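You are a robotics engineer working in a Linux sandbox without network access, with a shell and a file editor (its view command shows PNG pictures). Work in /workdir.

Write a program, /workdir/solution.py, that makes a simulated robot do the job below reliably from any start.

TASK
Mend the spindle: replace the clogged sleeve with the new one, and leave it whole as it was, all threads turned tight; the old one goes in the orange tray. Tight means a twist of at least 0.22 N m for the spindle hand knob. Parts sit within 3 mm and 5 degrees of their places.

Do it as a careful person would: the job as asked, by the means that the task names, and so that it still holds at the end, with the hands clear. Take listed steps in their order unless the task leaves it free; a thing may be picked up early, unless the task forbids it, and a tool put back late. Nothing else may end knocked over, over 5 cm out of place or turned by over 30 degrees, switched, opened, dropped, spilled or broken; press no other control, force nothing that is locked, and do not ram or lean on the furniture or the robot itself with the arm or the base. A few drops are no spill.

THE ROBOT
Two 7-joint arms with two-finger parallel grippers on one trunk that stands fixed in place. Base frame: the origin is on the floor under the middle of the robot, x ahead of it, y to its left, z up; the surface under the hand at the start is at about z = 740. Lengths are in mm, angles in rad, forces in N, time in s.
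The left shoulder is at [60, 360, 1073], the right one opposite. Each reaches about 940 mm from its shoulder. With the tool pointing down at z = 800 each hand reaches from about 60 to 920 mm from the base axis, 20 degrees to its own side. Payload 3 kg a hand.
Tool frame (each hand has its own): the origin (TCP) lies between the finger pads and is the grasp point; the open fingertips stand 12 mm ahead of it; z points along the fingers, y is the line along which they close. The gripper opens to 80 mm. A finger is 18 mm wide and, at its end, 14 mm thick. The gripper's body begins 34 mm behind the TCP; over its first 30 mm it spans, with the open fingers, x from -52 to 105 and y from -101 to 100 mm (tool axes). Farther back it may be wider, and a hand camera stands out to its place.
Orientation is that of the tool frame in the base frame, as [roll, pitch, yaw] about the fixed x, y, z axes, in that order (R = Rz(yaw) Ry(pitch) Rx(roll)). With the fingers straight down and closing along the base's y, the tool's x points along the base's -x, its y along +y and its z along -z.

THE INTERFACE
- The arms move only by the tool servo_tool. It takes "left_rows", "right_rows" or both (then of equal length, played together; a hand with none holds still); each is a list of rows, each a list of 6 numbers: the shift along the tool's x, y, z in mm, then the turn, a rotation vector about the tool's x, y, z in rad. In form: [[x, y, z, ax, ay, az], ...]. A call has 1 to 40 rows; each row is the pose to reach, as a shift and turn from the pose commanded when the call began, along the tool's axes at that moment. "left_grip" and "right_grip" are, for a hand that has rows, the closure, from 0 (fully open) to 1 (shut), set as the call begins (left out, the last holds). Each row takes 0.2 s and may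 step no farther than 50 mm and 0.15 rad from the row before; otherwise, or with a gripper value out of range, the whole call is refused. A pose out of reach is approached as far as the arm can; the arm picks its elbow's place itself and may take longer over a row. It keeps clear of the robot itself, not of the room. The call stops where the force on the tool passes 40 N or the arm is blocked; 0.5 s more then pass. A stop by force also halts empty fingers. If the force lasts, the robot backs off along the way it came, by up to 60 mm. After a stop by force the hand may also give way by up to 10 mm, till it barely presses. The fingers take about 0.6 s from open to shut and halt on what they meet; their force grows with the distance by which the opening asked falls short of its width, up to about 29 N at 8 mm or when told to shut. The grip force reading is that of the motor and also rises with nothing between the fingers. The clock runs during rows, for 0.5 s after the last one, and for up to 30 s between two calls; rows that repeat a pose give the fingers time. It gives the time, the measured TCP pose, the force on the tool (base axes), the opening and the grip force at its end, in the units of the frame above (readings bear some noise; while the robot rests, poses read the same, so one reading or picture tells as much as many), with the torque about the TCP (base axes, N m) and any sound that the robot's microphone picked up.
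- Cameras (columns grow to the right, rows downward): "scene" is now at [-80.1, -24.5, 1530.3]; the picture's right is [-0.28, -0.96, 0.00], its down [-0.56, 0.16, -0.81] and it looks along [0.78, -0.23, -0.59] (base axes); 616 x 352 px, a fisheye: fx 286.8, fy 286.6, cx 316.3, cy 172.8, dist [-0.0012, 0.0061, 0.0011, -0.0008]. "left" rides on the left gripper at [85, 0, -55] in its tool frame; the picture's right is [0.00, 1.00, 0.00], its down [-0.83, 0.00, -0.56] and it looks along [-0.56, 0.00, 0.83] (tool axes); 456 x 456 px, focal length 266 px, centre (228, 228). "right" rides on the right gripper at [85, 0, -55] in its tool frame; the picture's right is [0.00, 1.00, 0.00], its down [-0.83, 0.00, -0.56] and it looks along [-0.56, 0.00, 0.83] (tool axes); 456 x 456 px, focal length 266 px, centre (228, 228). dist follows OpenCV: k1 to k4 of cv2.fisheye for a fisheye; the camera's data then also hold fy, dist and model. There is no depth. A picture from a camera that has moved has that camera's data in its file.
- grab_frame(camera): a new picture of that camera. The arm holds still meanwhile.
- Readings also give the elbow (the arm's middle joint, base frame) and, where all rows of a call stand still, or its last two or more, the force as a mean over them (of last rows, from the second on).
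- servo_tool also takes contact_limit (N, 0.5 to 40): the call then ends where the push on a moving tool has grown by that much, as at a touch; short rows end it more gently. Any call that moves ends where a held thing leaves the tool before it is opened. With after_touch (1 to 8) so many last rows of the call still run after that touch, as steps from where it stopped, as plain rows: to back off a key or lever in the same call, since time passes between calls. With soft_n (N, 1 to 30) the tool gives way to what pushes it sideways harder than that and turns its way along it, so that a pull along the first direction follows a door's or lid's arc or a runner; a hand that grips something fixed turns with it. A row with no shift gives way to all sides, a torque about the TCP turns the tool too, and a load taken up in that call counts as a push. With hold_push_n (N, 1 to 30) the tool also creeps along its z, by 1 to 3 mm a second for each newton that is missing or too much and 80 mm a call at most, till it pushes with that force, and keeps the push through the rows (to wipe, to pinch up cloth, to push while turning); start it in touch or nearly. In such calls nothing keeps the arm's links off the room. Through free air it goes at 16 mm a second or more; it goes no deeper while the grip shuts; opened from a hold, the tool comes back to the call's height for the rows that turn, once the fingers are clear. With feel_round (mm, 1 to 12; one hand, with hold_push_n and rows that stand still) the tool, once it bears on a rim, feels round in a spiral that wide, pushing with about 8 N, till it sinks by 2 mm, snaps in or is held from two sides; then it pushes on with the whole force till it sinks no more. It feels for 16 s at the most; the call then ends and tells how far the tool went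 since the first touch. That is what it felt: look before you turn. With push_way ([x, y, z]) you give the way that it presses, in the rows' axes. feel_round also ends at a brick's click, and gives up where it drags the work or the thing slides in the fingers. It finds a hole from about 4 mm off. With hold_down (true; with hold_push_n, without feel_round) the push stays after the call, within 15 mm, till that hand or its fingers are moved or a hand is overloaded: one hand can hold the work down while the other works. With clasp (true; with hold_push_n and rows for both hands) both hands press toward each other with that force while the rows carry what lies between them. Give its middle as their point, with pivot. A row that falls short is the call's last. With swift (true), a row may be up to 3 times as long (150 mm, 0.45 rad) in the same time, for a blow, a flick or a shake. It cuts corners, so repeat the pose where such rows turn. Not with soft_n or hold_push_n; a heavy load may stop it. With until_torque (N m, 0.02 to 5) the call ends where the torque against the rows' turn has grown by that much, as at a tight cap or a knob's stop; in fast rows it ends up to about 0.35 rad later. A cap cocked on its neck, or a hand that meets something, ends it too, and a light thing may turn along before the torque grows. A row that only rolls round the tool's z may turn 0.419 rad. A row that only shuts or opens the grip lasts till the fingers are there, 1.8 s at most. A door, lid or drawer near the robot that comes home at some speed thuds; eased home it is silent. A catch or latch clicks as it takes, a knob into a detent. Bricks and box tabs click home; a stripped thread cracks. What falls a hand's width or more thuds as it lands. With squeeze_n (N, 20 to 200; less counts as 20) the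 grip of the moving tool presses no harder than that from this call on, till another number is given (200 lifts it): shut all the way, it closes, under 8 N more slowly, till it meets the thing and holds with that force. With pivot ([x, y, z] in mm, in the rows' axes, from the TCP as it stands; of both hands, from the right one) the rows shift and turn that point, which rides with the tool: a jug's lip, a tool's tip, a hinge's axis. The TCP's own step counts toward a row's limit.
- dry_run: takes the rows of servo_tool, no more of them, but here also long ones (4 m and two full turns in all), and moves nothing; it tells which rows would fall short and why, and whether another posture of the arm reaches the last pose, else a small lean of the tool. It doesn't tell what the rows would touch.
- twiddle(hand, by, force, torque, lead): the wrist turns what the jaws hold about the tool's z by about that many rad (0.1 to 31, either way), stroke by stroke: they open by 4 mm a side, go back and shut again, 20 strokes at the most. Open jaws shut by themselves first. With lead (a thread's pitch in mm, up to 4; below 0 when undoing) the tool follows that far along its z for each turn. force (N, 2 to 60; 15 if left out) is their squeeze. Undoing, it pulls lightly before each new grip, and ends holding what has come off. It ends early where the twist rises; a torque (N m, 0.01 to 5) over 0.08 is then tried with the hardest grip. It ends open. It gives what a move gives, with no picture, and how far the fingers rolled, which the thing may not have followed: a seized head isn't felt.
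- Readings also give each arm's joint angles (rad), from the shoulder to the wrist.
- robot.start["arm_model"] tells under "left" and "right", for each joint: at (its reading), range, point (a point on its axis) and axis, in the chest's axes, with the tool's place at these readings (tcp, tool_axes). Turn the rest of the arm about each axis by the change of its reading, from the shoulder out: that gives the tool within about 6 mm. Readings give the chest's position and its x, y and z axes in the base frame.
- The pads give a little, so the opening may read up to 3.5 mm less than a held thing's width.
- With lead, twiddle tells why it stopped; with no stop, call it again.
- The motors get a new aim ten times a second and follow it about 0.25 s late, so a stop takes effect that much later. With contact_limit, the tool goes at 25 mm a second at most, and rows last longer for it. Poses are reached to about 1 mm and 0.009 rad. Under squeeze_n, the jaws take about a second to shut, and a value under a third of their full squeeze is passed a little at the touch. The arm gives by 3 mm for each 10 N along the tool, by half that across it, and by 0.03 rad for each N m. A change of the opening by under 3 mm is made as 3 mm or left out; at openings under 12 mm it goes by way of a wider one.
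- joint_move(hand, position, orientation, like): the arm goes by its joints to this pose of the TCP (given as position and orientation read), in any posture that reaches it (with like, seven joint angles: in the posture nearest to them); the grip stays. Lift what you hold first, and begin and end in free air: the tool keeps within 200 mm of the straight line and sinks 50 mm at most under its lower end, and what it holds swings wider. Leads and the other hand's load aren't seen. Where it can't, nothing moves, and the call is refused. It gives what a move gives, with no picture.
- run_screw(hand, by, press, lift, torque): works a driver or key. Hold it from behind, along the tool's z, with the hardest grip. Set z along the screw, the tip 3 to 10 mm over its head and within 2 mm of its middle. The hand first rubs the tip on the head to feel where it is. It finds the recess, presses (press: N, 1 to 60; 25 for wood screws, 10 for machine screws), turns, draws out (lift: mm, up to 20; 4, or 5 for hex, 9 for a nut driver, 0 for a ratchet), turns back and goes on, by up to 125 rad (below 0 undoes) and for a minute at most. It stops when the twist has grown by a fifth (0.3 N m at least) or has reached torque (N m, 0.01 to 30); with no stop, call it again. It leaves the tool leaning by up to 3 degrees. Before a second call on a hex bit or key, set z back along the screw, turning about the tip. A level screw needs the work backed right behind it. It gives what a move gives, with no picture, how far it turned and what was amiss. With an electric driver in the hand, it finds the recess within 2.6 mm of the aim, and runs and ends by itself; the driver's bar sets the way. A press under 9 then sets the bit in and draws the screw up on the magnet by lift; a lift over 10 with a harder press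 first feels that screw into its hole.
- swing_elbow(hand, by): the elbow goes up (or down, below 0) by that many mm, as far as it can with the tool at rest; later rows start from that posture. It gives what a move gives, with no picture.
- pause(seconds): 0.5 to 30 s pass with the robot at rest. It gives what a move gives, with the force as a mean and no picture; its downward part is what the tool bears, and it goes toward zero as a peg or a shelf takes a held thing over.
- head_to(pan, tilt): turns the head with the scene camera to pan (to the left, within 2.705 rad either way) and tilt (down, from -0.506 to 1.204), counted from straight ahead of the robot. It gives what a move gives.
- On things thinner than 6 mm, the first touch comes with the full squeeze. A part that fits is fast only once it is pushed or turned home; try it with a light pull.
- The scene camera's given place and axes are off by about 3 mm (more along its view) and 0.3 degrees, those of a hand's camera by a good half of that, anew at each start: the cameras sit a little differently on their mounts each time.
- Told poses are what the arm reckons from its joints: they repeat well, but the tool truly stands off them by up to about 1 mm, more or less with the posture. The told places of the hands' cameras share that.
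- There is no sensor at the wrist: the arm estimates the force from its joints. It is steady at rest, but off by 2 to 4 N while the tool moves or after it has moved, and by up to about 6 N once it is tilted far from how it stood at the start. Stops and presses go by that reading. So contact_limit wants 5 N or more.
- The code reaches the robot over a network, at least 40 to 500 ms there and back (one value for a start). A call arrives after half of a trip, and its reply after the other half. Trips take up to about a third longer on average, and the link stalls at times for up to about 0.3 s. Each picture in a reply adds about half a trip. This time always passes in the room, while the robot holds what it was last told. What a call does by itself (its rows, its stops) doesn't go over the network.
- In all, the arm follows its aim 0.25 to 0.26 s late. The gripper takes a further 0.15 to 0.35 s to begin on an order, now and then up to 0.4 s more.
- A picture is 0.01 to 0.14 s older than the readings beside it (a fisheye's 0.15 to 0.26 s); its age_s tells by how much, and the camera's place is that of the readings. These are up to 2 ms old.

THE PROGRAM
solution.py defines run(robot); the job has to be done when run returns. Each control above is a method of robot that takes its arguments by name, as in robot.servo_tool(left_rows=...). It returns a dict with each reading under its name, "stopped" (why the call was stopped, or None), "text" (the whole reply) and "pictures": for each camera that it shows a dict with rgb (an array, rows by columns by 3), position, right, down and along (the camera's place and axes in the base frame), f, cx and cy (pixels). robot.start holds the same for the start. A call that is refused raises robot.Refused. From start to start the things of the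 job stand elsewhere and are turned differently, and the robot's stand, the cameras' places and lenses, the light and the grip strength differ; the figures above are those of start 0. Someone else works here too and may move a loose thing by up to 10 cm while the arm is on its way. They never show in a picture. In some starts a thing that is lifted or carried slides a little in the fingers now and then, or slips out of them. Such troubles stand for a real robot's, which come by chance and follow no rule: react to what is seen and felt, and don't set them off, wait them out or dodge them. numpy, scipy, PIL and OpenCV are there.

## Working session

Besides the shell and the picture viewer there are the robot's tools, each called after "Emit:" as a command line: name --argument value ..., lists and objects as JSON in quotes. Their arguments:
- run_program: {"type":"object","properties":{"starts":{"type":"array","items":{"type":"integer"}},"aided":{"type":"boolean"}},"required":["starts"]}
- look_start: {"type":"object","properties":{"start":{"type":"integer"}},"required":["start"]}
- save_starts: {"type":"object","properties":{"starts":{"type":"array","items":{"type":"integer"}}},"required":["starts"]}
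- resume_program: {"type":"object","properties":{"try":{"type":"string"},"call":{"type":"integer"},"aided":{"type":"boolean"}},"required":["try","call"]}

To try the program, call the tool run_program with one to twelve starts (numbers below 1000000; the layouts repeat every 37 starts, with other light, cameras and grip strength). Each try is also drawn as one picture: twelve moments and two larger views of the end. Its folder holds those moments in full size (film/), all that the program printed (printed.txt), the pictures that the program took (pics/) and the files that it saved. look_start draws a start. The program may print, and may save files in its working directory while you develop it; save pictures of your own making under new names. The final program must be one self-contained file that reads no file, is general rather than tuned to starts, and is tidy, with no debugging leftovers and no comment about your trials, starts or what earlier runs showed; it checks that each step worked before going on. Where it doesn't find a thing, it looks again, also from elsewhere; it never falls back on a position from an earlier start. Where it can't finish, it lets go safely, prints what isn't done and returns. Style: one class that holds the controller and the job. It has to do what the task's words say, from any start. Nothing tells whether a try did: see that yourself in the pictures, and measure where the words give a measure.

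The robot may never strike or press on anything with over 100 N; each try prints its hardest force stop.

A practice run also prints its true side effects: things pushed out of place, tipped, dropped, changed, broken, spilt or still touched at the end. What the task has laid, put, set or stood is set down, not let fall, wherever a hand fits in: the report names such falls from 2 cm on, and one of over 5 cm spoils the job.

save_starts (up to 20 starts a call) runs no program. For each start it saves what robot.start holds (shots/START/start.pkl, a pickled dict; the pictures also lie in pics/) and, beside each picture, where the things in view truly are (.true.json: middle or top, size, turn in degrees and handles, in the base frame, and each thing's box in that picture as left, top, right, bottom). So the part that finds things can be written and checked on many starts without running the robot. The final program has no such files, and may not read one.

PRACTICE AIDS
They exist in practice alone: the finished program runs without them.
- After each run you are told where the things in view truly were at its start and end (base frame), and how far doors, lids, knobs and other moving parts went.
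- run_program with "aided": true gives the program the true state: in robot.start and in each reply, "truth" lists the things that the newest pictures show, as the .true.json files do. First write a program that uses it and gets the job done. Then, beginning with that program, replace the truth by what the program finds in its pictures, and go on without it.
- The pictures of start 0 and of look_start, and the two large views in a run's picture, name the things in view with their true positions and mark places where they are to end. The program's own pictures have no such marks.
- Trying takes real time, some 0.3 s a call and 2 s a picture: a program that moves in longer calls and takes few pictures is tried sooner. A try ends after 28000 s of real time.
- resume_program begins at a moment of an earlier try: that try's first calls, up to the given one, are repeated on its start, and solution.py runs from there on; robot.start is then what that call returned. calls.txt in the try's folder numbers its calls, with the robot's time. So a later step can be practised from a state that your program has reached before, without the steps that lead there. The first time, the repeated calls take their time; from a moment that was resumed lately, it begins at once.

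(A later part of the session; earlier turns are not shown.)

```bash
cd /workdir && sed -n 1,520p src/b_job.py
```

```text
# ---------------------------------------------------------------- the job

class SpindleJob:
    """Controller and job. One hand works at a time while the other is parked.

    A step that goes wrong raises RuntimeError; the part is then looked for and the step redone.
    """

    def __init__(self, robot):
        self.robot = robot
        self.now = robot.start
        self.hand = self.main = "left"
        self.aims = {hand: self.pose(hand) for hand in HANDS}
        self.mounts = {camera: np.eye(4) for camera in (*HANDS, "scene")}
        self.whites = {}
        self.places = {}
        self.stack = ["old sleeve", "flange", "collar", "knob"]
        self.held = self.grip = self.grip_bias = None
        self.least_width = self.pressed = 0.0
        self.free = self.mat = None
        self.tight_height = SEATS["knob"]

    # ------------------------------------------------------------ readings and moves

    def reading(self, name):
        return np.array(self.now[f"{self.hand}_{name}"], float)

    def pose(self, hand=None):
        hand = hand or self.hand
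        turn = Rotation.from_euler("xyz", self.now[hand + "_orientation"]).as_rotvec()
        return frame(self.now[hand + "_position"], turn)

    def twist(self):
        """The tool's yaw, counted from the middle of the wrist's range."""
        parts = split_pose(self.hand, self.pose())
        return parts[5] - middle_yaw(self.hand, parts[:3])

    def call(self, control, **arguments):
        try:
            self.now = {**self.now, **getattr(self.robot, control)(**arguments)}
        except self.robot.Refused as refusal:
            raise RuntimeError(f"a call was refused: {refusal}") from refusal
        return self.now

    def servo(self, rows, opening=None, **options):
        """Play rows from the commanded pose and keep track of it. True unless the call was stopped."""
        options[self.hand + "_rows"] = np.array(rows, float).tolist()
        if opening is not None:
            options[self.hand + "_grip"] = 1 - opening / 80
        stopped = self.call("servo_tool", **options)["stopped"]
        aim = self.aims[self.hand] @ frame(rows[-1][:3], rows[-1][3:])
        miss = as_row(inverse(aim) @ self.pose())
        give = 2.2 + 0.35 * np.linalg.norm(self.reading("force")) + self.pressed
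        adrift = np.linalg.norm(miss[:3]) > give or np.linalg.norm(miss[3:]) > 0.05
        self.aims[self.hand] = self.pose() if stopped or adrift else aim
        if self.held:
            if stopped:
                self.call("pause", seconds=0.8)
            if self.reading("grip_width") < self.least_width:
                name, self.held = self.held, None
                self.places[name] = self.pose() @ self.grip
                raise RuntimeError(f"the {name} left the fingers")
        return not stopped

    def glide(self, goal, step=35.0, opening=None, **options):
        """Move in a straight line. True unless something stopped the hand."""
        path = path_between(self.hand, self.aims[self.hand], goal, step)
        while path:
            back = inverse(self.aims[self.hand])
            rows = [as_row(back @ pose) for pose in path[:38]]
            rows = rows[:20] if max(np.linalg.norm(row[3:]) for row in rows) > 2.5 else rows
            if not self.servo(rows, opening, **options):
                return False
            path = path[len(rows):] and path_between(self.hand, self.aims[self.hand], goal, step)
        return True

    def settle(self, goal):
        """Go to a pose close by and correct what the arm misses it by."""
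        self.glide(goal, 12)
        for _ in range(4):
            miss = as_row(inverse(goal) @ self.pose())
            if np.linalg.norm(miss[:3]) < 0.6 and np.linalg.norm(miss[3:5]) < 0.005:
                break
            self.aims[self.hand] = goal @ frame(0.7 * miss[:3], 0.7 * miss[3:])
            self.glide(goal, 12)

    def open_jaws(self, opening):
        self.held = None
        self.servo([np.zeros(6)], opening)

    def shut_jaws(self, name, exact=True):
        """Grip a part: a sleeve lightly, anything else with the full force."""
        asked, squeeze = (SLEEVE_PINCH, 20) if "sleeve" in name else (0.0, 200)
        self.servo([np.zeros(6)], asked, squeeze_n=squeeze)
        width = self.reading("grip_width")
        self.least_width = (asked + min(width, GRIPS[name][2])) / 2
        if width < asked + 1 or exact and not -4.5 < width - GRIPS[name][2] < 3:
            raise RuntimeError(f"the jaws did not get the {name}")

    def press(self, depth):
        """Aim this far below the held part's place, so that the yielding arm bears down on it."""
        change, self.pressed = depth - self.pressed, max(depth, self.pressed)
        self.glide(raised(self.aims[self.hand], -change), 4)
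        self.pressed = depth

    def cloud(self, without=(), hand=None):
        idle = "right" if (hand or self.hand) == "left" else "left"
        things = {**self.places, "parked hand": parking_pose(idle)}
        return np.concatenate([apply(pose, CLOUDS[name]) for name, pose in things.items()
                               if name != self.held and name not in without])

    def travel(self, goal, opening=None):
        """Move to a pose by the lowest way that keeps arm, hand and load clear of everything."""
        hand, start, cloud = self.hand, self.aims[self.hand], self.cloud()
        load = (self.held, self.grip) if self.held else None
        width = GRIPS[self.held][2] if self.held else 80
        ends = [(end[:3, 3], clearance(hand, end, cloud, width, load)[0]) for end in (start, goal)]

        def spare(pose):
            needed = min(30, *(gap + 0.25 * np.linalg.norm(pose[:3, 3] - end) for end, gap in ends))
            return clearance(hand, pose, cloud, width, load)[0] - needed + 3

        routes = []
        lowest = max(start[2, 3], goal[2, 3]) if self.held else max(min(start[2, 3], goal[2, 3]), TABLE + 95)
        for level in np.arange(min(lowest, 1160), 1161, 25):
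            stops = [within_reach(hand, raised(end, max(0, level - end[2, 3]))) for end in (start, goal)]
            stops = [start, *stops, goal]
            worst = min(spare(pose) for a, b in zip(stops, stops[1:]) for pose in path_between(hand, a, b, 15))
            routes.append((min(worst, 0), -level, stops))
            if worst >= 0:
                break
        stops = max(routes, key=lambda route: route[:2])[2]
        for before, stop in zip(stops, stops[1:]):
            if not np.allclose(before, stop, atol=1e-3) and not self.glide(stop, 25 if load else 40, opening):
                raise RuntimeError("the arm met something on its way")
        if np.linalg.norm(self.pose()[:3, 3] - goal[:3, 3]) > 10:
            raise RuntimeError("the arm fell short")

    def use(self, hand):
        if hand != self.hand:
            self.travel(parking_pose(self.hand))
            self.hand = hand

    # ------------------------------------------------------------ looking

    def look(self, camera=None, at_load=False):
        camera = camera or self.hand
        picture = self.call("grab_frame", camera=camera)["pictures"][camera]
        if camera not in self.whites:
            self.whites[camera] = white_of(picture["rgb"])
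        view = make_view(picture, self.whites[camera])
        view["pose"] = view["pose"] @ self.mounts[camera]
        view["open"][[0, -1]] = view["open"][:, [0, -1]] = 0
        if camera in HANDS:
            view["open"][-16:] = 0
            jaw = self.reading("grip_width") / 2
            for side in (-1, 1):
                pad = lattice([-9, 9], side * (jaw + np.array([1, 15])), [-10, 10])
                shank = np.r_[lattice([-11, 11], side * (jaw + np.array([4, 18])), [0]),
                              lattice([-14, 14], side * (jaw + np.array([5, 42])), [-45])]
                blank_out(view, apply(self.pose(), pad))
                blank_out(view, apply(self.pose(), shank))
            if self.held and not at_load:
                blank_out(view, apply(self.pose() @ self.grip, CLOUDS[self.held]))
        return view

    def bodies(self, without=()):
        return [(name, pose) for name, pose in self.places.items()
                if name in SHAPES and name != self.held and name not in without]

    def survey(self, stations):
        """Views of the table from high up by both hands, and one by the head."""
        views = []
        for hand in sorted(HANDS, key=lambda hand: hand != self.hand):
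            self.use(hand)
            for x, y, yaw in stations:
                self.travel(frame((x, y * HANDS[hand], 1130), (0, 0, yaw * HANDS[hand])) @ DOWN, 80)
                views.append(self.look())
        self.travel(parking_pose(self.hand))
        self.call("head_to", pan=0.0, tilt=0.85)
        return views + [self.look("scene")]

    def likely_places(self, name, views, count=1):
        """Where these views show the thing's colours, the likeliest place first."""
        yaws = {"tray": np.arange(36) * np.pi / 36, "leaflet": np.arange(120) * np.pi / 60}.get(name, [0.0])
        reach = np.min([np.linalg.norm(GRID - shoulder(hand)[:2], axis=-1) for hand in HANDS], 0)
        allowed = reach < (1200 if name == "leaflet" else 960)
        if name in SEATS and "leaflet" in self.places:
            local = apply(inverse(self.places["leaflet"]), np.dstack([GRID, 0 * reach]))
            allowed &= (np.abs(local[..., 0]) > 215) | (local[..., 1] < -96) | (local[..., 1] > 400)
        least = {"stand": 0.35, "tray": 0.4, "leaflet": 0.24}.get(name, 0.08)
        return [pose for score, pose in match_pattern(views, PATTERNS[name], yaws, allowed, count)
                if score > least]

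    def find_things(self):
        """Find the stand, the tray, the new sleeve and the leaflet, and the room on the table."""
        views = []
        for stations in STATIONS:
            views += self.survey(stations)
            for name in ("leaflet", "stand", "tray", "new sleeve"):
                for pose in self.likely_places(name, views):
                    self.places[name] = pose
            if len(self.places) == 4:
                break
        for name in ("stand", "tray"):
            if name not in self.places:
                raise RuntimeError(f"the {name} was not found")
        self.move_spindle(self.places["stand"])
        for view in views:
            for name in ("stand", "leaflet"):
                if name in self.places:
                    blank_out(view, apply(self.places[name], CLOUDS[name]))
        level = np.dstack([GRID, np.full(GRID.shape[:2], TABLE)])
        mat, bare = (colour_share(views, colour, level)[0] for colour in ("mat", "white"))
        _, patches = cv2.connectedComponents((cv2.blur(mat + bare, (2, 2)) > 0.5).astype(np.uint8), None, 4)
        near = np.linalg.norm(GRID - self.places["stand"][:2, 3], axis=-1) < 200
        table = patches == np.argmax(np.bincount(patches[near], minlength=2)[1:]) + 1
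        self.free, self.mat = (cv2.distanceTransform(area.astype(np.uint8), cv2.DIST_L2, 5) * GRID_STEP
                               for area in (table, table & (mat > bare)))

    def views_of(self, point, height=170.0):
        """Two close views of a point on the table, some way apart."""
        options = []
        for hand in HANDS:
            cloud = self.cloud(hand=hand)
            for level in (height, height + 80, height + 200):
                for yaw in np.arange(8) * np.pi / 4:
                    above = frame((*point[:2], TABLE + level), (0, 0, yaw)) @ DOWN
                    wanted = [above @ frame((0, side, 0)) for side in (-45, 45)]
                    pair = [within_reach(hand, pose) for pose in wanted]
                    rating = min(merit(hand, pose, cloud, 80) - 0.3 * np.linalg.norm(pose - ideal)
                                 for pose, ideal in zip(pair, wanted))
                    options.append((rating - 0.1 * level + 8 * (hand == self.hand), hand, pair))
        _, hand, pair = max(options, key=lambda option: option[0])
        self.use(hand)
        views = []
        for pose in pair:
            self.travel(pose, 80)
            views.append(self.look())
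        return views

    def shows_colour(self, name, pose, views):
        """Whether the part's outer wall has its own colour where the cameras see it."""
        shape = SHAPES[name]
        points = apply(pose, ring(shape["radius"] - 1, shape["height"] * (0.25 if name == "flange" else 0.7), 24))
        share = colour_share(views, PATTERNS[name][0][0], points[None])[0][0]
        return name == "flange" or np.sort(share)[-5] > 0.25

    def locate(self, name, point, views, reach=22):
        """Fit the part, however it may rest, near a point. True if it is there."""
        others, trials = self.bodies([name]), []
        for rest in resting_poses(name):
            pose = frame((*point[:2], TABLE)) @ rest
            score, shift = slide_search(views, [(name, pose)], others, reach)
            trials.append((score, shift @ pose))
        fits = []
        for _, pose in sorted(trials, key=lambda trial: -trial[0])[:5]:
            agreed, motion, _ = fit_edges(views, [(name, pose)], others, middle_of(name, pose),
                                          (6, 6, 6, 0.2, 0.2, 0.3 * (name == "knob")))
            fits.append((agreed, motion @ pose))
        agreed, pose = max(fits, key=lambda fit: fit[0])
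        if agreed < 0.5 or not self.shows_colour(name, pose, views):
            return False
        if pose[2, 2] > 0.997 and abs(pose[2, 3] - TABLE) < 3:
            pose = frame((*pose[:2, 3], TABLE), (0, 0, np.arctan2(pose[1, 0], pose[0, 0])))
        self.places[name] = pose
        return True

    def search(self, name):
        """Find a part anew: first where it was last, then round there, then all over the table."""
        last = middle_of(name, self.places.pop(name, self.places["stand"]))[:3, 3]
        views = self.views_of(last)
        if self.locate(name, last, views):
            return
        tried = []
        for stations in (None, *STATIONS):
            views = views + self.survey(stations) if stations else self.views_of(last, 300)
            for place in self.likely_places(name, views, 3):
                point = place[:3, 3]
                if all(np.linalg.norm(point - other) > 15 for other in tried):
                    tried.append(point)
                    if self.locate(name, point, self.views_of(point)):
                        return
        raise LookupError(f"the {name} was not found")

    def sight_part(self, name, view, reach=10):
        """Bring the known pose of a loose part up to date. Returns how far off it was."""
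        pose, others = self.places[name], self.bodies([name])
        shift = slide_search([view], [(name, pose)], others, reach)[1]
        loose = 0.0 if is_standing(pose) else 1.0
        freedom = (3, 3, 0.5 * loose, 0.02 * loose, 0.02 * loose, 0.2 * (name == "knob"))
        agreed, motion, _ = fit_edges([view], [(name, shift @ pose)], others,
                                      middle_of(name, shift @ pose), freedom)
        if agreed < 0.45:
            raise RuntimeError(f"the {name} is not where it was")
        self.places[name] = motion @ shift @ pose
        return np.linalg.norm(self.places[name][:3, 3] - pose[:3, 3])

    def move_spindle(self, stand):
        """Note the stand's pose; the parts on it follow."""
        motion = stand @ inverse(self.places["stand"])
        self.places["stand"] = stand
        for name in self.stack:
            known = self.places.get(name)
            self.places[name] = raised(stand, SEATS[name]) if known is None else motion @ known

    def sight_spindle(self, view, reach=8):
        """Bring the spindle's place up to date. Returns how far off it was."""
        before = self.places["stand"]
        spindle = [(name, self.places[name]) for name in ("stand", *self.stack) if name != self.held]
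        shift = slide_search([view], spindle, [], reach)[1]
        spindle = [(name, shift @ pose) for name, pose in spindle]
        agreed, motion, _ = fit_edges([view], spindle, [], shift @ before, (3, 3, 0, 0, 0, 0))
        if agreed < 0.45:
            raise RuntimeError("the spindle is not as it was")
        self.move_spindle(motion @ shift @ before)
        return np.linalg.norm(self.places["stand"][:3, 3] - before[:3, 3])

    def sight_seated(self, name, view):
        """Measure a part that should be on the spindle. Returns its height over its seat, or None."""
        pose, others = self.places[name], self.bodies([name])
        sideways, spin = (0.3, 0.3) if name == "knob" else (1.5, 0.0)
        starts = [pose]
        if name == "knob":
            starts = [raised(pose, rise) @ yawed(turn) for rise in (-2, 0, 2) for turn in np.arange(8) * SIXTH / 8]
        pose = max(starts, key=lambda start: slide_search([view], [(name, start)], others, 0)[0])
        agreed, motion, _ = fit_edges([view], [(name, pose)], others, pose, (sideways, sideways, 2, 0, 0, spin))
        pose = motion @ pose
        offset = pose[:3, 3] - self.places["stand"][:3, 3]
        if agreed < 0.4 or np.hypot(*offset[:2]) > 2.5:
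            return None
        self.places[name] = pose
        return offset[2] - SEATS[name]

    def sight_load(self, view, loose=False):
        """Fit the held part in the fingers. Returns the fit and the part's pose in the tool.

        It may have sunk; that it has also swung is believed only if this fits clearly better.
        """
        tool, fits = self.pose(), []
        seen = tool @ self.grip_bias @ self.grip
        level = frame(tool[:3, 3]) @ yawed(np.arctan2(tool[1, 1], tool[0, 1]) - np.pi / 2)
        for sunk, swing in [(0, None), (4, None), (8, None), (0, 0), (3, 0.15), (3, -0.15), (3, 0.3), (3, -0.3)]:
            start = raised(level @ frame(turn=(0, swing or 0, 0)) @ inverse(level) @ seen, -sunk)
            stiff = swing is None and not loose
            freedom = (0.15, 0.3, 3, 0.002, 0.002, 0) if stiff else (2, 1, 3, 0.003, 0.1, 0)
            agreed, motion, _ = fit_edges([view], [(self.held, start)], [], level, freedom)
            fits.append((agreed + 0.06 * stiff - 0.003 * sunk, inverse(tool) @ motion @ start))
            if agreed > 0.66:
                break
        return max(fits, key=lambda fit: fit[0])

    def check_load(self):
        """Look whether the held part has slid in the fingers and allow for it. True if it has."""
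        agreed, seen = self.sight_load(self.look(at_load=True))
        if agreed < 0.35:
            raise RuntimeError(f"the {self.held} does not sit in the fingers as it should")
        grip = inverse(self.grip_bias) @ seen
        change = as_row(inverse(self.grip) @ grip)
        slid = np.linalg.norm(change[:3]) > 1.0 or np.linalg.norm(change[3:]) > 0.035
        if slid:
            self.grip = grip
        return slid

    def calibrate(self):
        """Choose the hand for the spindle; measure the spindle and that hand's camera from all round."""
        for _ in range(3):
            stand = self.places["stand"]
            ratings = {hand: min(merit(hand, raised(stand, height) @ yawed(middle_yaw(hand, stand[:3, 3])) @ DOWN,
                                       self.cloud(["stand", *self.stack], hand), 80) for height in (95, 150))
                       + 0.02 * HANDS[hand] * stand[1, 3] for hand in HANDS}
            self.main = max(ratings, key=ratings.get)
            self.use(self.main)
            middle, views = middle_yaw(self.hand, stand[:3, 3]), []
            for height, twist in ((190, 0.8), (190, 2.3), (190, -0.8), (190, -2.3), (162, -2.3), (162, 0.8)):
                above = within_reach(self.hand, frame((*stand[:2, 3], TABLE + height), (0, 0, middle + twist)) @ DOWN)
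                self.travel(above, 80)
                views.append(self.look())
                if len(views) == 1 and not self.spindle_in(views[0], 20):
                    break
            if len(views) > 1 and self.fit_mount(views):
                return
            self.search_spindle()
        raise RuntimeError("the spindle could not be measured")

    def spindle_in(self, view, reach):
        spindle = [(name, self.places[name]) for name in ("stand", *self.stack) if name != "knob"]
        return slide_search([view], spindle, [], reach)[0] > 0.3

    def fit_mount(self, views):
        """Fit the spindle's place and the camera's mount to views from all round. True if they agree."""
        spindle = [(name, self.places[name]) for name in ("stand", *self.stack) if name != "knob"]
        shifts = np.concatenate([slide_search([view], spindle, [], 20)[1][:2, 3] for view in views[:4]])
        effects = np.concatenate([np.c_[np.eye(2), -view["pose"][:2, :2]] for view in views[:4]])
        guess = np.linalg.lstsq(effects, shifts, rcond=None)[0]
        stand, first = frame((*guess[:2], 0)) @ self.places["stand"], frame((*guess[2:], 0))
        views = [{**view, "pose": view["pose"] @ first} for view in views]
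        stand = max((stand @ yawed(turn) for turn in np.arange(12) * SIXTH / 12), key=lambda pose: slide_search(
            views[:4], [("knob", raised(pose, SEATS["knob"]))], [], 1.2)[0])
        spindle = [(name, raised(stand, SEATS.get(name, 0))) for name in ("stand", *self.stack)]
        agreed, motion, mount = fit_edges(views, spindle, [], stand, (3, 3, 0, 0, 0, 0.2),
                                          (2, 2, 2, 0.003, 0.003, 0.003))
        if agreed < 0.55:
            return False
        self.places.update({name: motion @ pose for name, pose in spindle})
        self.mounts[self.hand] = self.mounts[self.hand] @ first @ mount
        return True

    def search_spindle(self):
        """Find the stand anew, from above where it was and then all over the table."""
        for stations in (None, *STATIONS):
            views = self.survey(stations) if stations else self.views_of(self.places["stand"][:3, 3], 300)
            for pose in self.likely_places("stand", views):
                self.move_spindle(frame(pose[:3, 3] - self.places["stand"][:3, 3]) @ self.places["stand"])
                return
        raise LookupError("the stand was not found")

    def search_tray(self):
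        for stations in (None, *STATIONS):
            views = self.survey(stations) if stations else self.views_of(self.places["tray"][:3, 3], 300)
            for pose in self.likely_places("tray", views):
                self.places["tray"] = pose
                return
        raise LookupError("the tray was not found")

    # ------------------------------------------------------------ choosing grips and places

    def best_grip(self, hand, name, pose, exact, without=()):
        """The best way for a hand to take a part at this pose, as (merit, part's pose in the tool).

        An exact grip is the one with which the part comes off the spindle or goes on it.
        """
        cloud = self.cloud([name, *without], hand)
        holds = [GRIPS[name][:2]]
        if not exact:
            top = SHAPES[name]["height"]
            holds += [(top - depth, lean) for depth in (1, 5, 11) if depth < top / 4 + 2
                      for lean in (0, 0.3, -0.3, 0.55, 0.8, 1.0)]
        ends = [np.eye(4)]
        if pose[2, 2] < 0.5 and name not in ("knob", "flange"):
            ends.append(frame((0, 0, SHAPES[name]["height"]), (0, np.pi, 0)))
        spins = np.arange(6) * SIXTH if name == "knob" else np.arange(12) * np.pi / 6
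        options = [(-np.inf, None, None)]
        for height, lean in holds:
            if clears_table(raised(tool_on_part(height, lean, 0), TABLE), 80):
                for end in ends:
                    for spin in spins:
                        hold = tool_on_part(height, lean, spin)
                        rating = merit(hand, pose @ end @ hold, cloud, wide_for(name)) - 0.3 * height
                        options.append((rating + 0.3 * holds[0][0], inverse(hold), pose @ end))
        return max(options, key=lambda option: option[0])

    def best_setting(self, hand, name, grip, seat, without=(), count=12):
        """The best turn in which to stand a part with this grip on a seat, as (merit, part's pose)."""
        cloud = self.cloud([name, *without], hand)
        poses = [seat @ yawed(turn) for turn in np.arange(count) * 2 * np.pi / count]
        return max(((merit(hand, pose @ inverse(grip), cloud, wide_for(name)), pose) for pose in poses),
                   key=lambda option: option[0])

    def best_spot(self, name, grip, taker):
        """Where on the table to stand a part so that the hand `taker` can take it again."""
        radius = SHAPES[name]["radius"]
        cells = np.argwhere(self.free[::2, ::2] > radius + 12) * 2
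        spots, on_mat = GRID[tuple(cells.T)], self.mat[tuple(cells.T)] > radius + 8
        cloud = self.cloud([name, "parked hand"])
        room = cdist(spots, cloud[cloud[:, 2] < TABLE + 70, :2]).min(1) - radius
        away = np.linalg.norm(spots - self.places["stand"][:2, 3], axis=1)
        liking = (25 if name == "flange" else 10) * on_mat + 0.3 * np.minimum(room, 50) - 0.12 * away
        liking += 2 * np.minimum(self.free[tuple(cells.T)] - radius - 30, 0)
        for hand in (self.hand, taker):
            liking[np.linalg.norm(spots - shoulder(hand)[:2], axis=1) > 880] = -np.inf
        if name in ("knob", "collar", "flange"):
            liking += 8 * np.clip(HANDS[self.main] * spots[:, 1] / 100, -1, 1)
        liking[(room < 22) | (away < 95 + radius)] = -np.inf
        if "leaflet" in self.places:
            liking[apply(inverse(self.places["leaflet"]), np.c_[spots, away])[:, 1] > -96] -= 60
        best = (-np.inf, None)
        for k in np.argsort(-liking)[:400]:
            if liking[k] + 58 < best[0] or liking[k] == -np.inf:
                break
            rating, pose = self.best_setting(self.hand, name, grip, frame((*spots[k], TABLE)), count=6)
            if rating > 0 and rating + liking[k] > best[0]:
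                rating = min(rating, self.best_grip(taker, name, pose, True)[0])
                if rating > 0 and rating + liking[k] > best[0]:
                    best = (rating + liking[k], pose)
        if best[1] is None:
            raise RuntimeError(f"there is no room to stand the {name}")
        return best[1]

    def tray_seat(self):
        return raised(self.places["tray"], 4)

    def tray_hand(self):
        grip = inverse(tool_on_part(*GRIPS["old sleeve"][:2], 0))
        ratings = {hand: self.best_setting(hand, "old sleeve", grip, self.tray_seat(), ["tray"])[0]
                   + 12 * (hand == self.main) for hand in HANDS}
        return max(ratings, key=ratings.get)

    # ------------------------------------------------------------ taking and setting down

    def take(self, hand, name, exact):
        """Grip a part on the spindle or the table, and lift it clear."""
        self.use(hand)
        mounted = name in self.stack
        spindle = ["stand", *self.stack] if mounted else []
        for _ in range(4):
            rating, grip, self.places[name] = self.best_grip(hand, name, self.places[name], exact, spindle)
            if rating < 0:
                raise RuntimeError(f"the {name} cannot be reached")
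            pose = self.places[name]
            way = pose[:3, 2] if pose[2, 2] > 0.8 else np.array([0, 0, 1.0])
            rise = max(30, TABLE + SHAFT_TOP + 25 - (pose @ inverse(grip))[2, 3]) if mounted else 55
            self.travel(within_reach(hand, frame(rise * way) @ pose @ inverse(grip)), 80)
            view = self.look()
            if (self.sight_spindle(view) if mounted else self.sight_part(name, view)) < 4:
                break
        if mounted and self.sight_seated(name, view) is None:
            raise RuntimeError(f"the {name} is not on the spindle")
```

```bash
cd /workdir && sed -n 520,900p src/b_job.py
```

```text
            raise RuntimeError(f"the {name} is not on the spindle")
        tool = self.places[name] @ inverse(grip)
        if mounted:
            tool[:2, 3] = self.places["stand"][:2, 3]
        self.glide(frame(min(rise, 25) * way) @ tool, 12, wide_for(name))
        self.glide(tool, 5, contact_limit=9)
        if np.linalg.norm(self.pose()[:3, 3] - tool[:3, 3]) > 3:
            raise RuntimeError(f"the fingers met something above the {name}")
        self.settle(tool)
        self.close_on(name, mounted)
        if mounted and name == "knob":
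            self.unscrew()
        lift = TABLE + SHAFT_TOP + 12 - (self.pose() @ self.grip)[2, 3] if mounted else 25
        if mounted:
            self.stack.remove(name)
        if not self.glide(frame(lift * way) @ self.aims[hand], 5):
            raise RuntimeError(f"the {name} does not come free")

    def close_on(self, name, mounted):
        """Shut the jaws on a part and measure how it sits in them."""
        self.shut_jaws(name, mounted or is_standing(self.places[name]))
        tool, pose = self.pose(), self.places[name]
        grip = inverse(tool) @ pose
        grip[1, 3] -= apply(grip, [0, 0, GRIPS[name][0]])[1]
        self.held, self.grip, self.grip_bias = name, grip, np.eye(4)
        view = self.look(at_load=True)
        if mounted or is_standing(pose):
            level = frame(tool[:3, 3])
            motion = fit_edges([view], [(name, tool @ grip)], self.bodies(), level, (1, 1, 0, 0, 0, 0))[1]
            self.grip = inverse(tool) @ motion @ tool @ grip
            self.grip_bias = self.sight_load(view, True)[1] @ inverse(self.grip)
        else:
            self.grip = self.sight_load(view, True)[1]

    def let_go(self, pose):
        """Open the jaws, leaving the held part at this pose, and rise clear of it."""
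        name = self.held
        self.open_jaws(wide_for(name))
        self.places[name] = pose
        top = TABLE + SHAFT_TOP + 25 if name in self.stack else 0
        self.glide(within_reach(self.hand, raised(self.aims[self.hand], max(45, top - self.pose()[2, 3]))), 12)

    def set_down(self, pose):
        """Lower the held part from just above this pose till it stands, and let go."""
        self.glide(raised(pose @ inverse(self.grip), 6), 5, contact_limit=8)
        self.glide(raised(pose @ inverse(self.grip), -1.5), 1.5, contact_limit=6)
        if (self.pose() @ self.grip)[2, 3] > pose[2, 3] + 6:
            raise RuntimeError(f"something is in the way of the {self.held}")
        name = self.held
        self.let_go(pose)
        self.sight_part(name, self.look())

    def put_aside(self, taker):
        """Stand the held part on a free spot of the table."""
        name = self.held
        self.check_load()
        for _ in range(3):
            pose = self.best_spot(name, self.grip, taker)
            self.travel(raised(pose @ inverse(self.grip), 30))
            view = self.look()
            around = apply(pose, ring(SHAPES[name]["radius"] + 6, 0, 24))[None]
            (mat, seen), (bare, _) = (colour_share([view], colour, around) for colour in ("mat", "white"))
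            if np.sum(seen * (mat + bare < 0.3)) < 0.5 * seen.sum() + 1:
                break
            self.free[np.linalg.norm(GRID - pose[:2, 3], axis=-1) < 60] = 0
        self.check_load()
        self.set_down(pose)

    def put_in_tray(self):
        name = self.held
        self.check_load()
        for height in (130, 130, 130):
            before = self.places["tray"]
            pose = self.best_setting(self.hand, name, self.grip, self.tray_seat(), ["tray"])[1]
            self.travel(within_reach(self.hand, raised(pose @ inverse(self.grip), height)))
            found = self.likely_places("tray", [self.look()])
            if not found:
                raise RuntimeError("the tray is not where it was")
            self.places["tray"] = found[0]
            if np.linalg.norm(found[0][:3, 3] - before[:3, 3]) < 20:
                break
        rating, pose = self.best_setting(self.hand, name, self.grip, self.tray_seat(), ["tray"])
        if rating < 0:
            raise RuntimeError("the tray is out of this hand's reach")
        self.travel(raised(pose @ inverse(self.grip), 45))
        self.check_load()
        self.set_down(pose)

    def in_tray(self, name):
        middle = apply(inverse(self.places["tray"]), middle_of(name, self.places[name])[:3, 3])
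        return bool(np.all(np.abs(middle) < (45, 55, 42)))

    # ------------------------------------------------------------ work on the spindle

    def over_shaft(self, turn, height):
        """Tool pose that holds the part upright on the spindle's axis, its foot at this height."""
        return frame((*self.places["stand"][:2, 3], TABLE + height), (0, 0, turn)) @ inverse(self.grip)

    def foot_height(self):
        return (self.pose() @ self.grip)[2, 3] - TABLE

    def line_up(self, turn, height):
        """Hold the part over the shaft, checking both by eye."""
        for _ in range(4):
            self.settle(self.over_shaft(turn, height))
            slid = self.check_load()
            if self.sight_spindle(self.look()) < 1.0 and not slid:
                break
        self.settle(self.over_shaft(turn, height))

    def bring_over_shaft(self, twist=None):
        """Carry the held part over the shaft. Returns the turn about the axis in which it is held."""
        self.check_load()
        stand = frame(self.places["stand"][:3, 3])
        pose = self.best_setting(self.hand, self.held, self.grip, raised(stand, SEATS[self.held]),
                                 ["stand", *self.stack], 24)[1]
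        turn = np.arctan2(pose[1, 0], pose[0, 0])
        if twist is not None:
            turn += middle_yaw(self.hand, stand[:3, 3]) + twist - split_pose(self.hand, pose @ inverse(self.grip))[5]
        self.travel(self.over_shaft(turn, SHAFT_TOP + 25))
        self.check_load()
        self.sight_spindle(self.look(), 14)
        self.line_up(turn, SHAFT_TOP + 5)
        return turn

    def slip_on(self):
        """Put the held sleeve, flange or collar on the spindle, down to its seat."""
        name = self.held
        entry = DRUM_TOP if "sleeve" in name else SHAFT_TOP
        seat = SEATS[name]
        if "sleeve" in name:
            seat = max(seat, SLEEVE_STOP - apply(inverse(self.grip), [0, 0, 0])[2])
        turn = self.bring_over_shaft()
        for attempt in range(5):
            if attempt or entry < SHAFT_TOP:
                self.glide(self.over_shaft(turn, entry + 5), 5, contact_limit=10)
                self.line_up(turn, entry + 5)
            self.glide(self.over_shaft(turn, entry - 6), 1.2, contact_limit=6)
            if self.foot_height() > entry - 4 and attempt:
                self.feel_in()
            if self.foot_height() < entry - 3.5:
                break
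        else:
            raise RuntimeError(f"the {name} does not go on")
        for limit in (7, 10, 14):
            if self.glide(self.over_shaft(turn, seat - 0.8), 3, contact_limit=limit) or self.foot_height() < seat + 2:
                break
        if self.foot_height() > seat + 12:
            raise RuntimeError(f"the {name} sticks on the way down")
        self.stack.append(name)
        self.let_go(raised(self.places["stand"], SEATS[name]))
        view = self.look()
        self.sight_spindle(view)
        rise = self.sight_seated(name, view)
        if rise is None or abs(rise) > 2.5:
            raise RuntimeError(f"the {name} is not on its seat")

    def feel_in(self):
        """Let the held part feel round for the shaft or drum that it rests on."""
        down = self.pose()[:3, :3].T @ [0, 0, -1]
        self.servo([np.zeros(6)] * 2, hold_push_n=6, feel_round=4, push_way=down.tolist())
        self.aims[self.hand] = self.pose()

    def turn_knob(self, angle, step, **options):
        """Turn the held knob about the spindle's axis, following the thread. True unless stopped."""
        aim = self.aims[self.hand]
        axis = frame((*self.places["stand"][:2, 3], 0))
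        count = int(np.ceil(abs(angle) / step))
        done = 0
        while done < count:
            angles = np.arange(1, min(40, count - done) + 1) * angle / count
            aim, rows = self.aims[self.hand], []
            for part in angles:
                rise = part * PITCH / (2 * np.pi)
                if step > 0.15:
                    rows.append(np.array([0, 0, -rise, 0, 0, -part]))
                else:
                    goal = raised(axis @ yawed(part) @ inverse(axis) @ aim, rise)
                    rows.append(np.r_[(inverse(aim) @ goal)[:3, 3], part * aim[2, :3]])
            if not self.servo(rows, **options):
                return False
            done += len(angles)
        return True

    def regrip_knob(self, twist):
        """Let go of the knob on its thread, roll to about this twist and grip it again.

        Returns the knob's height over its seat.
        """
        self.open_jaws(wide_for("knob"))
        angle = SIXTH * np.trunc((twist - self.twist()) / SIXTH + 0.04 * np.sign(twist))
        self.places["knob"] = frame((*self.places["stand"][:2, 3], TABLE + self.foot_height())) @ yawed(
            split_pose(self.hand, self.pose())[5] - np.pi / 2)
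        if angle:
            count = int(abs(angle) / 0.4) + 1
            self.servo([np.array([0, 0, 0, 0, 0, -angle * k / count]) for k in range(1, count + 1)])
        view = self.look()
        self.sight_spindle(view, 3)
        rise = self.sight_seated("knob", view)
        if rise is None:
            raise RuntimeError("the knob is not on the shaft")
        knob = self.places["knob"].copy()
        knob[:2, 3] = self.places["stand"][:2, 3]
        holds = [tool_on_part(*GRIPS["knob"][:2], spin) for spin in np.arange(6) * SIXTH]
        hold = max(holds, key=lambda hold: (knob @ hold)[:3, 0] @ self.pose()[:3, 0])
        self.settle(knob @ hold)
        self.shut_jaws("knob")
        self.held, self.grip = "knob", inverse(self.pose()) @ knob
        return rise

    def knob_is_free(self):
        """Pull lightly: a knob on its thread holds the hand back."""
        rest, height, load = self.aims[self.hand], self.pose()[2, 3], self.reading("force")[2]
        self.glide(raised(rest, 3.5), 1.8)
        risen, pull = self.pose()[2, 3] - height, load - self.reading("force")[2]
        free = risen - 0.3 * pull > 1.0
        if not free:
            self.glide(rest, 3.5)
        return free

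    def unscrew(self):
        """Undo the held knob till it is off its thread. The first turn presses the stand down."""
        rise = self.regrip_knob(-ROLL_RANGE)
        if rise < 0.7:
            self.tight_height = SEATS["knob"] + rise
            self.press(8)
            self.turn_knob(SIXTH, 0.1)
            self.press(0)
        highest, idle = rise, 0
        for _ in range(20):
            self.turn_knob(ROLL_RANGE - self.twist(), 0.4)
            if rise > 4 and self.knob_is_free():
                self.grip_bias = np.eye(4)
                self.grip_bias = self.sight_load(self.look(at_load=True), True)[1] @ inverse(self.grip)
                return
            rise = self.regrip_knob(-ROLL_RANGE)
            highest, idle = max(highest, rise), (idle + 1) * (rise < highest + 0.4)
            if idle > 2:
                break
        raise RuntimeError("the knob does not come off")

    def start_thread(self):
        """Set the held knob on the shaft and turn it till its thread has caught."""
        for attempt in range(5):
            turn = self.bring_over_shaft(ROLL_RANGE)
            self.glide(self.over_shaft(turn, SHAFT_TOP - 3.5), 1.0, contact_limit=6)
            if attempt and self.foot_height() > SHAFT_TOP - 1.2:
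                self.feel_in()
            self.press(3)
            self.turn_knob(-2 * ROLL_RANGE, 0.14)
            self.press(0)
            if not self.knob_is_free():
                self.stack.append("knob")
                return
            self.glide(raised(self.aims[self.hand], 20), 5)
        raise RuntimeError("the knob's thread does not catch")

    def tighten(self):
        """Run the knob down its thread and twist it home."""
        lowest, idle = np.inf, 0
        for _ in range(20):
            left = (self.regrip_knob(ROLL_RANGE) + SEATS["knob"] - self.tight_height) / PITCH * 2 * np.pi
            lowest, idle = min(lowest, left), (idle + 1) * (left > lowest - 1.5)
            if idle > 3:
                break
            quick = min(left - 3.5, self.twist() + ROLL_RANGE)
            if quick > 0.3:
                self.turn_knob(-quick, 0.4)
            while self.twist() + ROLL_RANGE > 0.8:
                if self.turn_knob(0.6 - ROLL_RANGE - self.twist(), 0.07, until_torque=0.4):
                    break
                if self.twist_home():
                    self.press(0)
                    self.let_go(self.pose() @ self.grip)
                    return
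        raise RuntimeError("the knob does not get tight")

    def twist_home(self):
        """Turn on in small steps while the twist grows. True once it is well over what is asked."""
        twists = []
        self.press(7)
        while self.twist() + ROLL_RANGE > 0.05:
            self.turn_knob(-0.04, 0.1)
            twists.append(self.reading("ft_torque")[2])
            if len(twists) >= 4 and np.mean(twists[-4:]) > 0.55:
                return True
            if len(twists) >= 7 and np.mean(twists[-4:]) < 0.25:
                break
        self.press(0)
        return False

    # ------------------------------------------------------------ the steps

    def fetch(self, name, hand, exact):
        """Get a loose part into a hand, by way of a better spot if it cannot be taken where it is."""
        for _ in range(3):
            pose = self.places[name]
            direct = self.best_grip(hand, name, pose, exact)[0]
            rating, helper = max((self.best_grip(other, name, pose, False)[0], other) for other in HANDS)
            if direct > min(25, max(0, rating - 10)):
                break
            self.take(helper, name, False)
            self.put_aside(hand)
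        self.take(hand, name, exact)

    def remove(self, name):
        if name in self.stack:
            self.take(self.main, name, True)
            self.put_aside(self.main)

    def scrap(self, name):
        if name in self.stack:
            self.take(self.main, name, True)
            if self.tray_hand() != self.main:
                self.put_aside(self.tray_hand())
        if not self.held and not self.in_tray(name):
            self.fetch(name, self.tray_hand(), False)
        if self.held:
            self.put_in_tray()

    def mount(self, name):
        if name not in self.stack:
            self.fetch(name, self.main, True)
            if name == "knob":
                self.start_thread()
            else:
                self.slip_on()
        if name == "knob":
            self.tighten()

    def recover(self, name):
        """Free the hand, then see anew where the spindle is, what is on it and where the part is."""
        self.press(0)
        if self.held and self.held not in self.stack:
            self.glide(within_reach(self.hand, raised(self.pose(), max(0, SHAFT_TOP + 15 - self.foot_height())
                                                      if self.near_spindle() else 20)), 8)
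            self.put_aside(self.hand)
        self.open_jaws(max(self.reading("grip_width"), wide_for(name)))
        self.glide(within_reach(self.hand, raised(self.pose(), max(0, TABLE + 160 - self.pose()[2, 3]))), 15)
        if name not in self.stack:
            self.search(name)

    def near_spindle(self):
        return np.linalg.norm((self.pose() @ self.grip)[:2, 3] - self.places["stand"][:2, 3]) < 60

    def attempt(self, step, name):
        for _ in range(4):
            try:
                return step(name)
            except RuntimeError as trouble:
                print(f"Trying again: {trouble}.")
                self.recover(name)
        raise LookupError(f"the {name} could not be dealt with")

    def run(self):
        steps = [(self.remove, "knob"), (self.remove, "collar"), (self.remove, "flange"),
                 (self.scrap, "old sleeve"), (self.mount, "new sleeve"), (self.mount, "flange"),
                 (self.mount, "collar"), (self.mount, "knob")]
        for self.hand in HANDS:
            self.glide(raised(self.pose(), max(0, 1130 - self.pose()[2, 3])))
            self.glide(parking_pose(self.hand))
        self.find_things()
        self.calibrate()
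        self.search("new sleeve")
        for step, name in steps:
            self.attempt(step, name)
        self.travel(parking_pose(self.hand))


def run(robot):
    SpindleJob(robot).run()
```

```bash
cd /workdir && cat src/c_debug.py build.sh lg.sh rv.py t10.py && cat t8.py && ls runs runs/* | head -80
```

```text
import pickle as _pk, time as _time, traceback as _tb, functools as _ft
_TN={'stand':'sanding spindle stand','old sleeve':'clogged sleeve','new sleeve':'new sleeve','flange':'top flange','collar':'brass spacing collar','knob':'spindle hand knob','tray':'orange tray','leaflet':'spindle leaflet'}
_LOG=open('log.txt','w'); _D={'n':0,'depth':0,'job':None}; _VIEWS=[]; _CALLS=[]
np.set_printoptions(precision=2,suppress=True,linewidth=250)
def _w(*a): _LOG.write('  '*_D['depth']+' '.join(str(x) for x in a)+'\n'); _LOG.flush()
def _short(x):
    if isinstance(x,np.ndarray) and x.shape==(4,4): return 'T'+str(np.round(x[:3,3],1))+str(np.round(x[:3,2],3))
    if isinstance(x,dict): return 'view'
    if isinstance(x,(tuple,list)): return '('+','.join(_short(y) for y in x[:4])+')'
    if isinstance(x,(float,np.floating)): return '%.2f'%x
    return str(x)
def _trace(name):
    f=getattr(SpindleJob,name)
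    @_ft.wraps(f)
    def g(s,*a,**k):
        _w('>',name,*[_short(x) for x in a],k or ''); _D['depth']+=1
        try: r=f(s,*a,**k)
        except Exception as e:
            _D['depth']-=1; _w('!',name,repr(e)); raise
        _D['depth']-=1
        if r is not None: _w('<',name,_short(r))
        return r
    setattr(SpindleJob,name,g)
for _n in [n for n in vars(SpindleJob) if not n.startswith('_') and n not in ('reading','pose','twist','call','servo','glide','cloud','look','bodies','best_grip','best_setting','tray_seat','over_shaft','foot_height','open_jaws','shut_jaws','near_spindle','attempt','use','move_spindle','run','settle','tray_hand')]: _trace(_n)
_call=SpindleJob.call
def _c(s,control,**a):
    _D['job']=s; r=_call(s,control,**a); _D['n']+=1; h=s.hand
    o={k:v for k,v in a.items() if not k.endswith('rows')}; rows=a.get(h+'_rows')
    known=('t:','left_','right_','chest','head pan','left joints','right joints','stops so far','stopped in')
    extra=' | '.join(l[:260] for l in r['text'].split('\n') if l and not l.startswith(known))
    if control!='grab_frame':
        _w('#%d t%.0f'%(_D['n'],r['t']),h[0],control if rows is None else '%dr'%len(rows),o or '',r[h+'_position'],'tw %.2f'%s.twist(),'F',r[h+'_force'],'Tz',r[h+'_ft_torque'][2],'w',r[h+'_grip_width'],r[h+'_finger_force'],('STOP '+r['stopped'][:120]) if r['stopped'] else '',extra)
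    _CALLS.append((_D['n'],h,r[h+'_joint angles'],r[h+'_position'],r[h+'_orientation'],r[h+'_elbow']))
    return r
SpindleJob.call=_c
_look=SpindleJob.look
def _l(s,camera=None,at_load=False):
    v=_look(s,camera,at_load); T={t['name']:t for t in s.now.get('truth',[])}
    msg=''
    for n,tn in _TN.items():
        if tn in T and n in SHAPES and (n in s.places or n==s.held):
            P=s.pose()@s.grip if n==s.held else s.places[n]; hh={'knob':13.5,'stand':60}.get(n,SHAPES[n]['height']/2)
            e=apply(P,[0,0,hh])-T[tn]['centre']
            if np.linalg.norm(e)>2 or n==s.held or T[tn].get('tilt') or n=='stand': msg+=' %s e%s tilt%s yaw%s;'%(n,np.round(e,1),T[tn].get('tilt'),T[tn].get('yaw'))
    _w('#%d look'%_D['n'],camera or s.hand,msg)
    _VIEWS.append(dict(n=_D['n'],cam=camera or s.hand,mount=s.mounts[camera or s.hand],tool=s.pose(),w=float(s.reading('grip_width')),places=dict(s.places),stack=list(s.stack),held=s.held,grip=s.grip,bias=s.grip_bias,truth=T,white=s.whites[camera or s.hand],at_load=at_load))
    return v
SpindleJob.look=_l
_fit=fit_edges
def fit_edges(views,bodies,others,pivot,freedom,*a,**k):
    r=_fit(views,bodies,others,pivot,freedom,*a,**k)
    _w('fit',[b[0] for b in bodies],'q %.2f'%r[0],as_row(inverse(pivot)@r[1]@pivot)*[1,1,1,57.3,57.3,57.3],(as_row(r[2])*[1,1,1,1e3,1e3,1e3]) if a else '')
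    return r
_run=run
def run(robot):
    t0=_time.process_time()
    try: _run(robot)
    except Exception as e:
        _w(_tb.format_exc()); print('FAILED',repr(e)[:200])
    print('cpu %.0f'%(_time.process_time()-t0))
    _pk.dump(dict(views=_VIEWS,calls=_CALLS,model=robot.start.get('arm_model')),open('log.pkl','wb'))
#!/bin/bash
cd /workdir
if [ "$1" = final ]; then cat src/a_head.py src/b_job.py > solution.py; else cat src/a_head.py src/b_job.py src/c_debug.py $1 > solution.py; fi
cat src/a_head.py src/b_job.py > core.py
python -m py_compile solution.py && wc -l core.py
#!/bin/bash
# usage: lg.sh run start from-pattern [nlines] [fit]
f=runs/$1_start$2/log.txt
if [ -z "$5" ]; then awk -v p="$3" '$0~p{f=1} f' $f | grep -v "^ *fit \["; else awk -v p="$3" '$0~p{f=1} f' $f; fi | sed -e "s/{'[a-z]*_grip': 0.0} //" -e "s/'[a-z]*_grip'/g/" -e "s/'contact_limit'/cl/" -e 's/STOP stopped in row \([0-9]*\) ([a-z]* hand): the force on the tool changed.*/STOP\1 touch/' -e 's/^ *//' | grep -v -E "^> (sight_load|check_load|sight_spindle|sight_part|sight_seated)" | cut -c1-${W:-170} | head -${4:-60}
import sys,glob,json,pickle,numpy as np,cv2
from PIL import Image
import core
from core import *
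from v14 import sheet
np.set_printoptions(precision=2,suppress=True,linewidth=200)
TN={'stand':'sanding spindle stand','old sleeve':'clogged sleeve','new sleeve':'new sleeve','flange':'top flange','collar':'brass spacing collar','knob':'spindle hand knob','tray':'orange tray','leaflet':'spindle leaflet'}
class Fake:
    Refused=KeyError
    def __init__(s,st,pic): s.start=st; s.pic=pic
    def grab_frame(s,camera): return {'pictures':{camera:s.pic}}
def load(run,start):
    d=f'runs/{run}_start{start}'
    L=pickle.load(open(d+'/log.pkl','rb'))
    files=sorted([f for f in glob.glob(d+'/pics/*.png') if not f.split('/')[-1].startswith('000')],key=lambda f:int(f.split('/')[-1].split('_')[0]))
    assert len(files)==len(L['views']),(len(files),len(L['views']))
    for v,f in zip(L['views'],files): v['file']=f; v['tag']=f'{run}/{start}#{v["n"]}'
    return {v['n']:v for v in L['views']}
def job_of(v):
    j=json.load(open(v['file'][:-3]+'json')); pic=dict(j); pic['rgb']=np.array(Image.open(v['file']).convert('RGB'))
    st={}
    for h in HANDS:
        st[h+'_position']=v['tool'][:3,3]; st[h+'_orientation']=Rotation.from_matrix(v['tool'][:3,:3]).as_euler('xyz'); st[h+'_grip_width']=v['w']
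    J=SpindleJob(Fake(st,pic)); J.hand=v['cam'] if v['cam'] in HANDS else 'left'
    J.mounts[v['cam']]=v['mount']; J.whites[v['cam']]=v['white']; J.places=dict(v['places']); J.stack=list(v['stack']); J.held=v['held']; J.grip=v['grip']; J.grip_bias=v['bias']
    return J,J.look(v['cam'],v['at_load'])
def overlay(view,bodies,others=(),k=2,size=220,centre=None):
    P,N=visible_edges(view,bodies,others); uv=project(view,P)
    im=(255*(np.clip(view['image'],0,255)/255)**0.7*(0.6+0.4*view['open'][...,None])).astype(np.uint8)
    im=cv2.resize(im,None,fx=k,fy=k,interpolation=cv2.INTER_CUBIC)
    for u in uv: cv2.circle(im,tuple(np.round((u+0.5)*k-0.5).astype(int)),1,(255,0,255),-1)
    c=(uv.min(0)+uv.max(0))/2 if len(uv) else np.array([228,228])
    c=np.clip(c.astype(int),size//2,np.array(view['open'].shape[::-1])-size//2)
    return im[(c[1]-size//2)*k:(c[1]+size//2)*k,(c[0]-size//2)*k:(c[0]+size//2)*k]
from rv import *
# presence test: top part of the stack, true and false hypotheses
res={}
for s in (2,45,73,10,28,1):
    V=load('019',s); cnt={}
    for n,v in V.items():
        if v['held'] or v['cam']=='scene' or 'stand' not in v['places']: continue
        T=v['truth']; st=T.get(TN['stand'])
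        if not st or np.hypot(*(v['tool'][:2,3]-st['centre'][:2]))>5 or v['tool'][2,3]<884 or v['tool'][2,2]>-0.99: continue
        on=[k for k in ('old sleeve','new sleeve','flange','collar','knob') if TN[k] in T and np.hypot(*(np.array(T[TN[k]]['centre'])-st['centre'])[:2])<3]
        key=tuple(on); cnt[key]=cnt.get(key,0)+1
        if cnt[key]>1: continue
        J,view=job_of(v); S=frame(J.places['stand'][:3,3])
        nxt={0:'new sleeve',1:'flange',2:'collar',3:'knob'}.get(len(on))
        for name,below,true in ([(on[-1],on[:-1],True)] if on else [])+([(nxt,on,False)] if nxt else []):
            O=[('stand',S)]+[(k,raised(S,SEATS[k])) for k in below]
            starts=[raised(S,h)@yawed(a) for h in np.arange(SEATS[name],SHAFT_TOP+1 if 'sleeve' not in name else 80,2) for a in (np.arange(8)*SIXTH/8 if name=='knob' else [0])]
            sc=[slide_search([view],[(name,p)],O,0)[0] for p in starts]; p=starts[int(np.argmax(sc))]
            q,m,_=fit_edges([view],[(name,p)],O,p,(1,1,2,0,0,.3*(name=='knob')))
            res.setdefault((name,true),[]).append('%.2f/%.0f/%d'%(q,(m@p)[2,3]-740-SEATS[name],J.shows_colour(name,m@p,[view])))
for k in sorted(res): print(k,res[k])
import sys,time,numpy as np,cv2
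import dev
from core import *
from data import *
from truth import start
from v14 import sheet
class Rb:
    class Refused(Exception): pass
ims=[]
for s,L in surveys().items():
    T={**truth(s%37),**L[4]['truth']}
    r=Rb(); r.start=start(s%37); J=SpindleJob(r); V=dev.views_of(L[:5]); J.survey=lambda st:V
    t0=time.time(); J.find_things(); stand=J.places['stand']
    ratings={hand:min(merit(hand,raised(stand,h)@yawed(middle_yaw(hand,stand[:3,3]))@DOWN,J.cloud(['stand',*J.stack],hand),80) for h in(95,150))+0.02*HANDS[hand]*stand[1,3] for hand in HANDS}
    J.hand=J.main=max(ratings,key=ratings.get)
    out='%2d %s L%3.0f R%3.0f newerr %s'%(s,J.main[0],ratings['left'],ratings['right'],np.round(J.places['new sleeve'][:2,3]-T['new sleeve']['centre'][:2]))
    J.places['new sleeve']=frame(np.array(T['new sleeve']['centre'])-[0,0,27.5])
    im=np.dstack([(J.free>0)*150,(J.free>0)*150+(J.mat>0)*80,(J.free>0)*150]).astype(np.uint8); im=cv2.resize(im,None,fx=2,fy=2,interpolation=0)
    def dot(p,c,r): cv2.circle(im,(int((p[1]+700)/2.5),int((p[0]-200)/2.5)),r,c,-1)
    for p in J.cloud(): dot(p,(0,0,255),0)
    try:
      for n in('knob','collar','flange','old sleeve'):
        m,g,_=J.best_grip(J.main,n,J.places[n],True,['stand',*J.stack]); J.stack.remove(n); J.held=n
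        tk=J.main if n!='old sleeve' else J.tray_hand()
        if n=='old sleeve': out+=' tray%s%3.0f'%(tk[0],J.best_setting(tk,n,g,J.tray_seat(),['tray'])[0])
        if n=='old sleeve' and tk==J.main: J.places.pop(n); continue
        P=J.best_spot(n,g,tk); J.places[n]=P; out+=' | %s %2.0f>%2.0f,%2.0f'%(n[:3],m,merit(J.main,P@inverse(g),J.cloud([n]),80),J.best_grip(tk,n,P,True)[0]); dot(P[:2,3],{'k':(0,0,0),'c':(255,255,0),'f':(255,255,255),'o':(255,128,0)}[n[0]],int(SHAPES[n]['radius']/2.5))
      J.places.pop('old sleeve',0); n='new sleeve'; J.held=None
      d=J.best_grip(J.main,n,J.places[n],True)[0]; (m,g,_),h=max(((J.best_grip(h,n,J.places[n],False),h) for h in HANDS),key=lambda o:o[0][0])
      out+=' | new direct %2.0f loose %s%2.0f'%(d,h[0],m)
      if not d>min(25,max(0,m-10)):
        J.hand=h; J.held=n; P=J.best_spot(n,g,J.main); out+=' relay %2.0f,%2.0f'%(merit(h,P@inverse(g),J.cloud([n]),80),J.best_grip(J.main,n,P,True)[0]); dot(P[:2,3],(255,0,0),10)
    except RuntimeError as e: out+=' !'+str(e)
    print(out,'%.0fs'%(time.time()-t0)); cv2.putText(im,str(s),(5,20),0,.7,(255,0,255),2); ims.append(im[:380,60:500])
sheet(ims,5,'pics/o.png',0.85)
runs:
002_start1
004_start4
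005_start2
006_start2
007_start2
008_start2
009_start2
010_start2
011_start2
012_start2
013_start2
014_start1
014_start10
014_start13
014_start26
014_start27
014_start28
015_start37
015_start40
015_start42
015_start43
015_start44
015_start45
015_start48
015_start52
015_start60
015_start62
015_start70
015_start73
016_start1
016_start2
016_start45
016_start73
017_start1
017_start2
017_start45
017_start73
018_start1
018_start110
018_start2
018_start45
018_start73
018_start82
019_start1
019_start10
019_start2
019_start28
019_start45
019_start73

runs/002_start1:
pics

runs/004_start4:
calls.txt
film
film.png
pics
printed.txt
solution.py

runs/005_start2:
calls.txt
film
film.png
pics
printed.txt
solution.py

runs/006_start2:
calls.txt
film
film.png
pics
printed.txt
solution.py

runs/007_start2:
calls.txt
```

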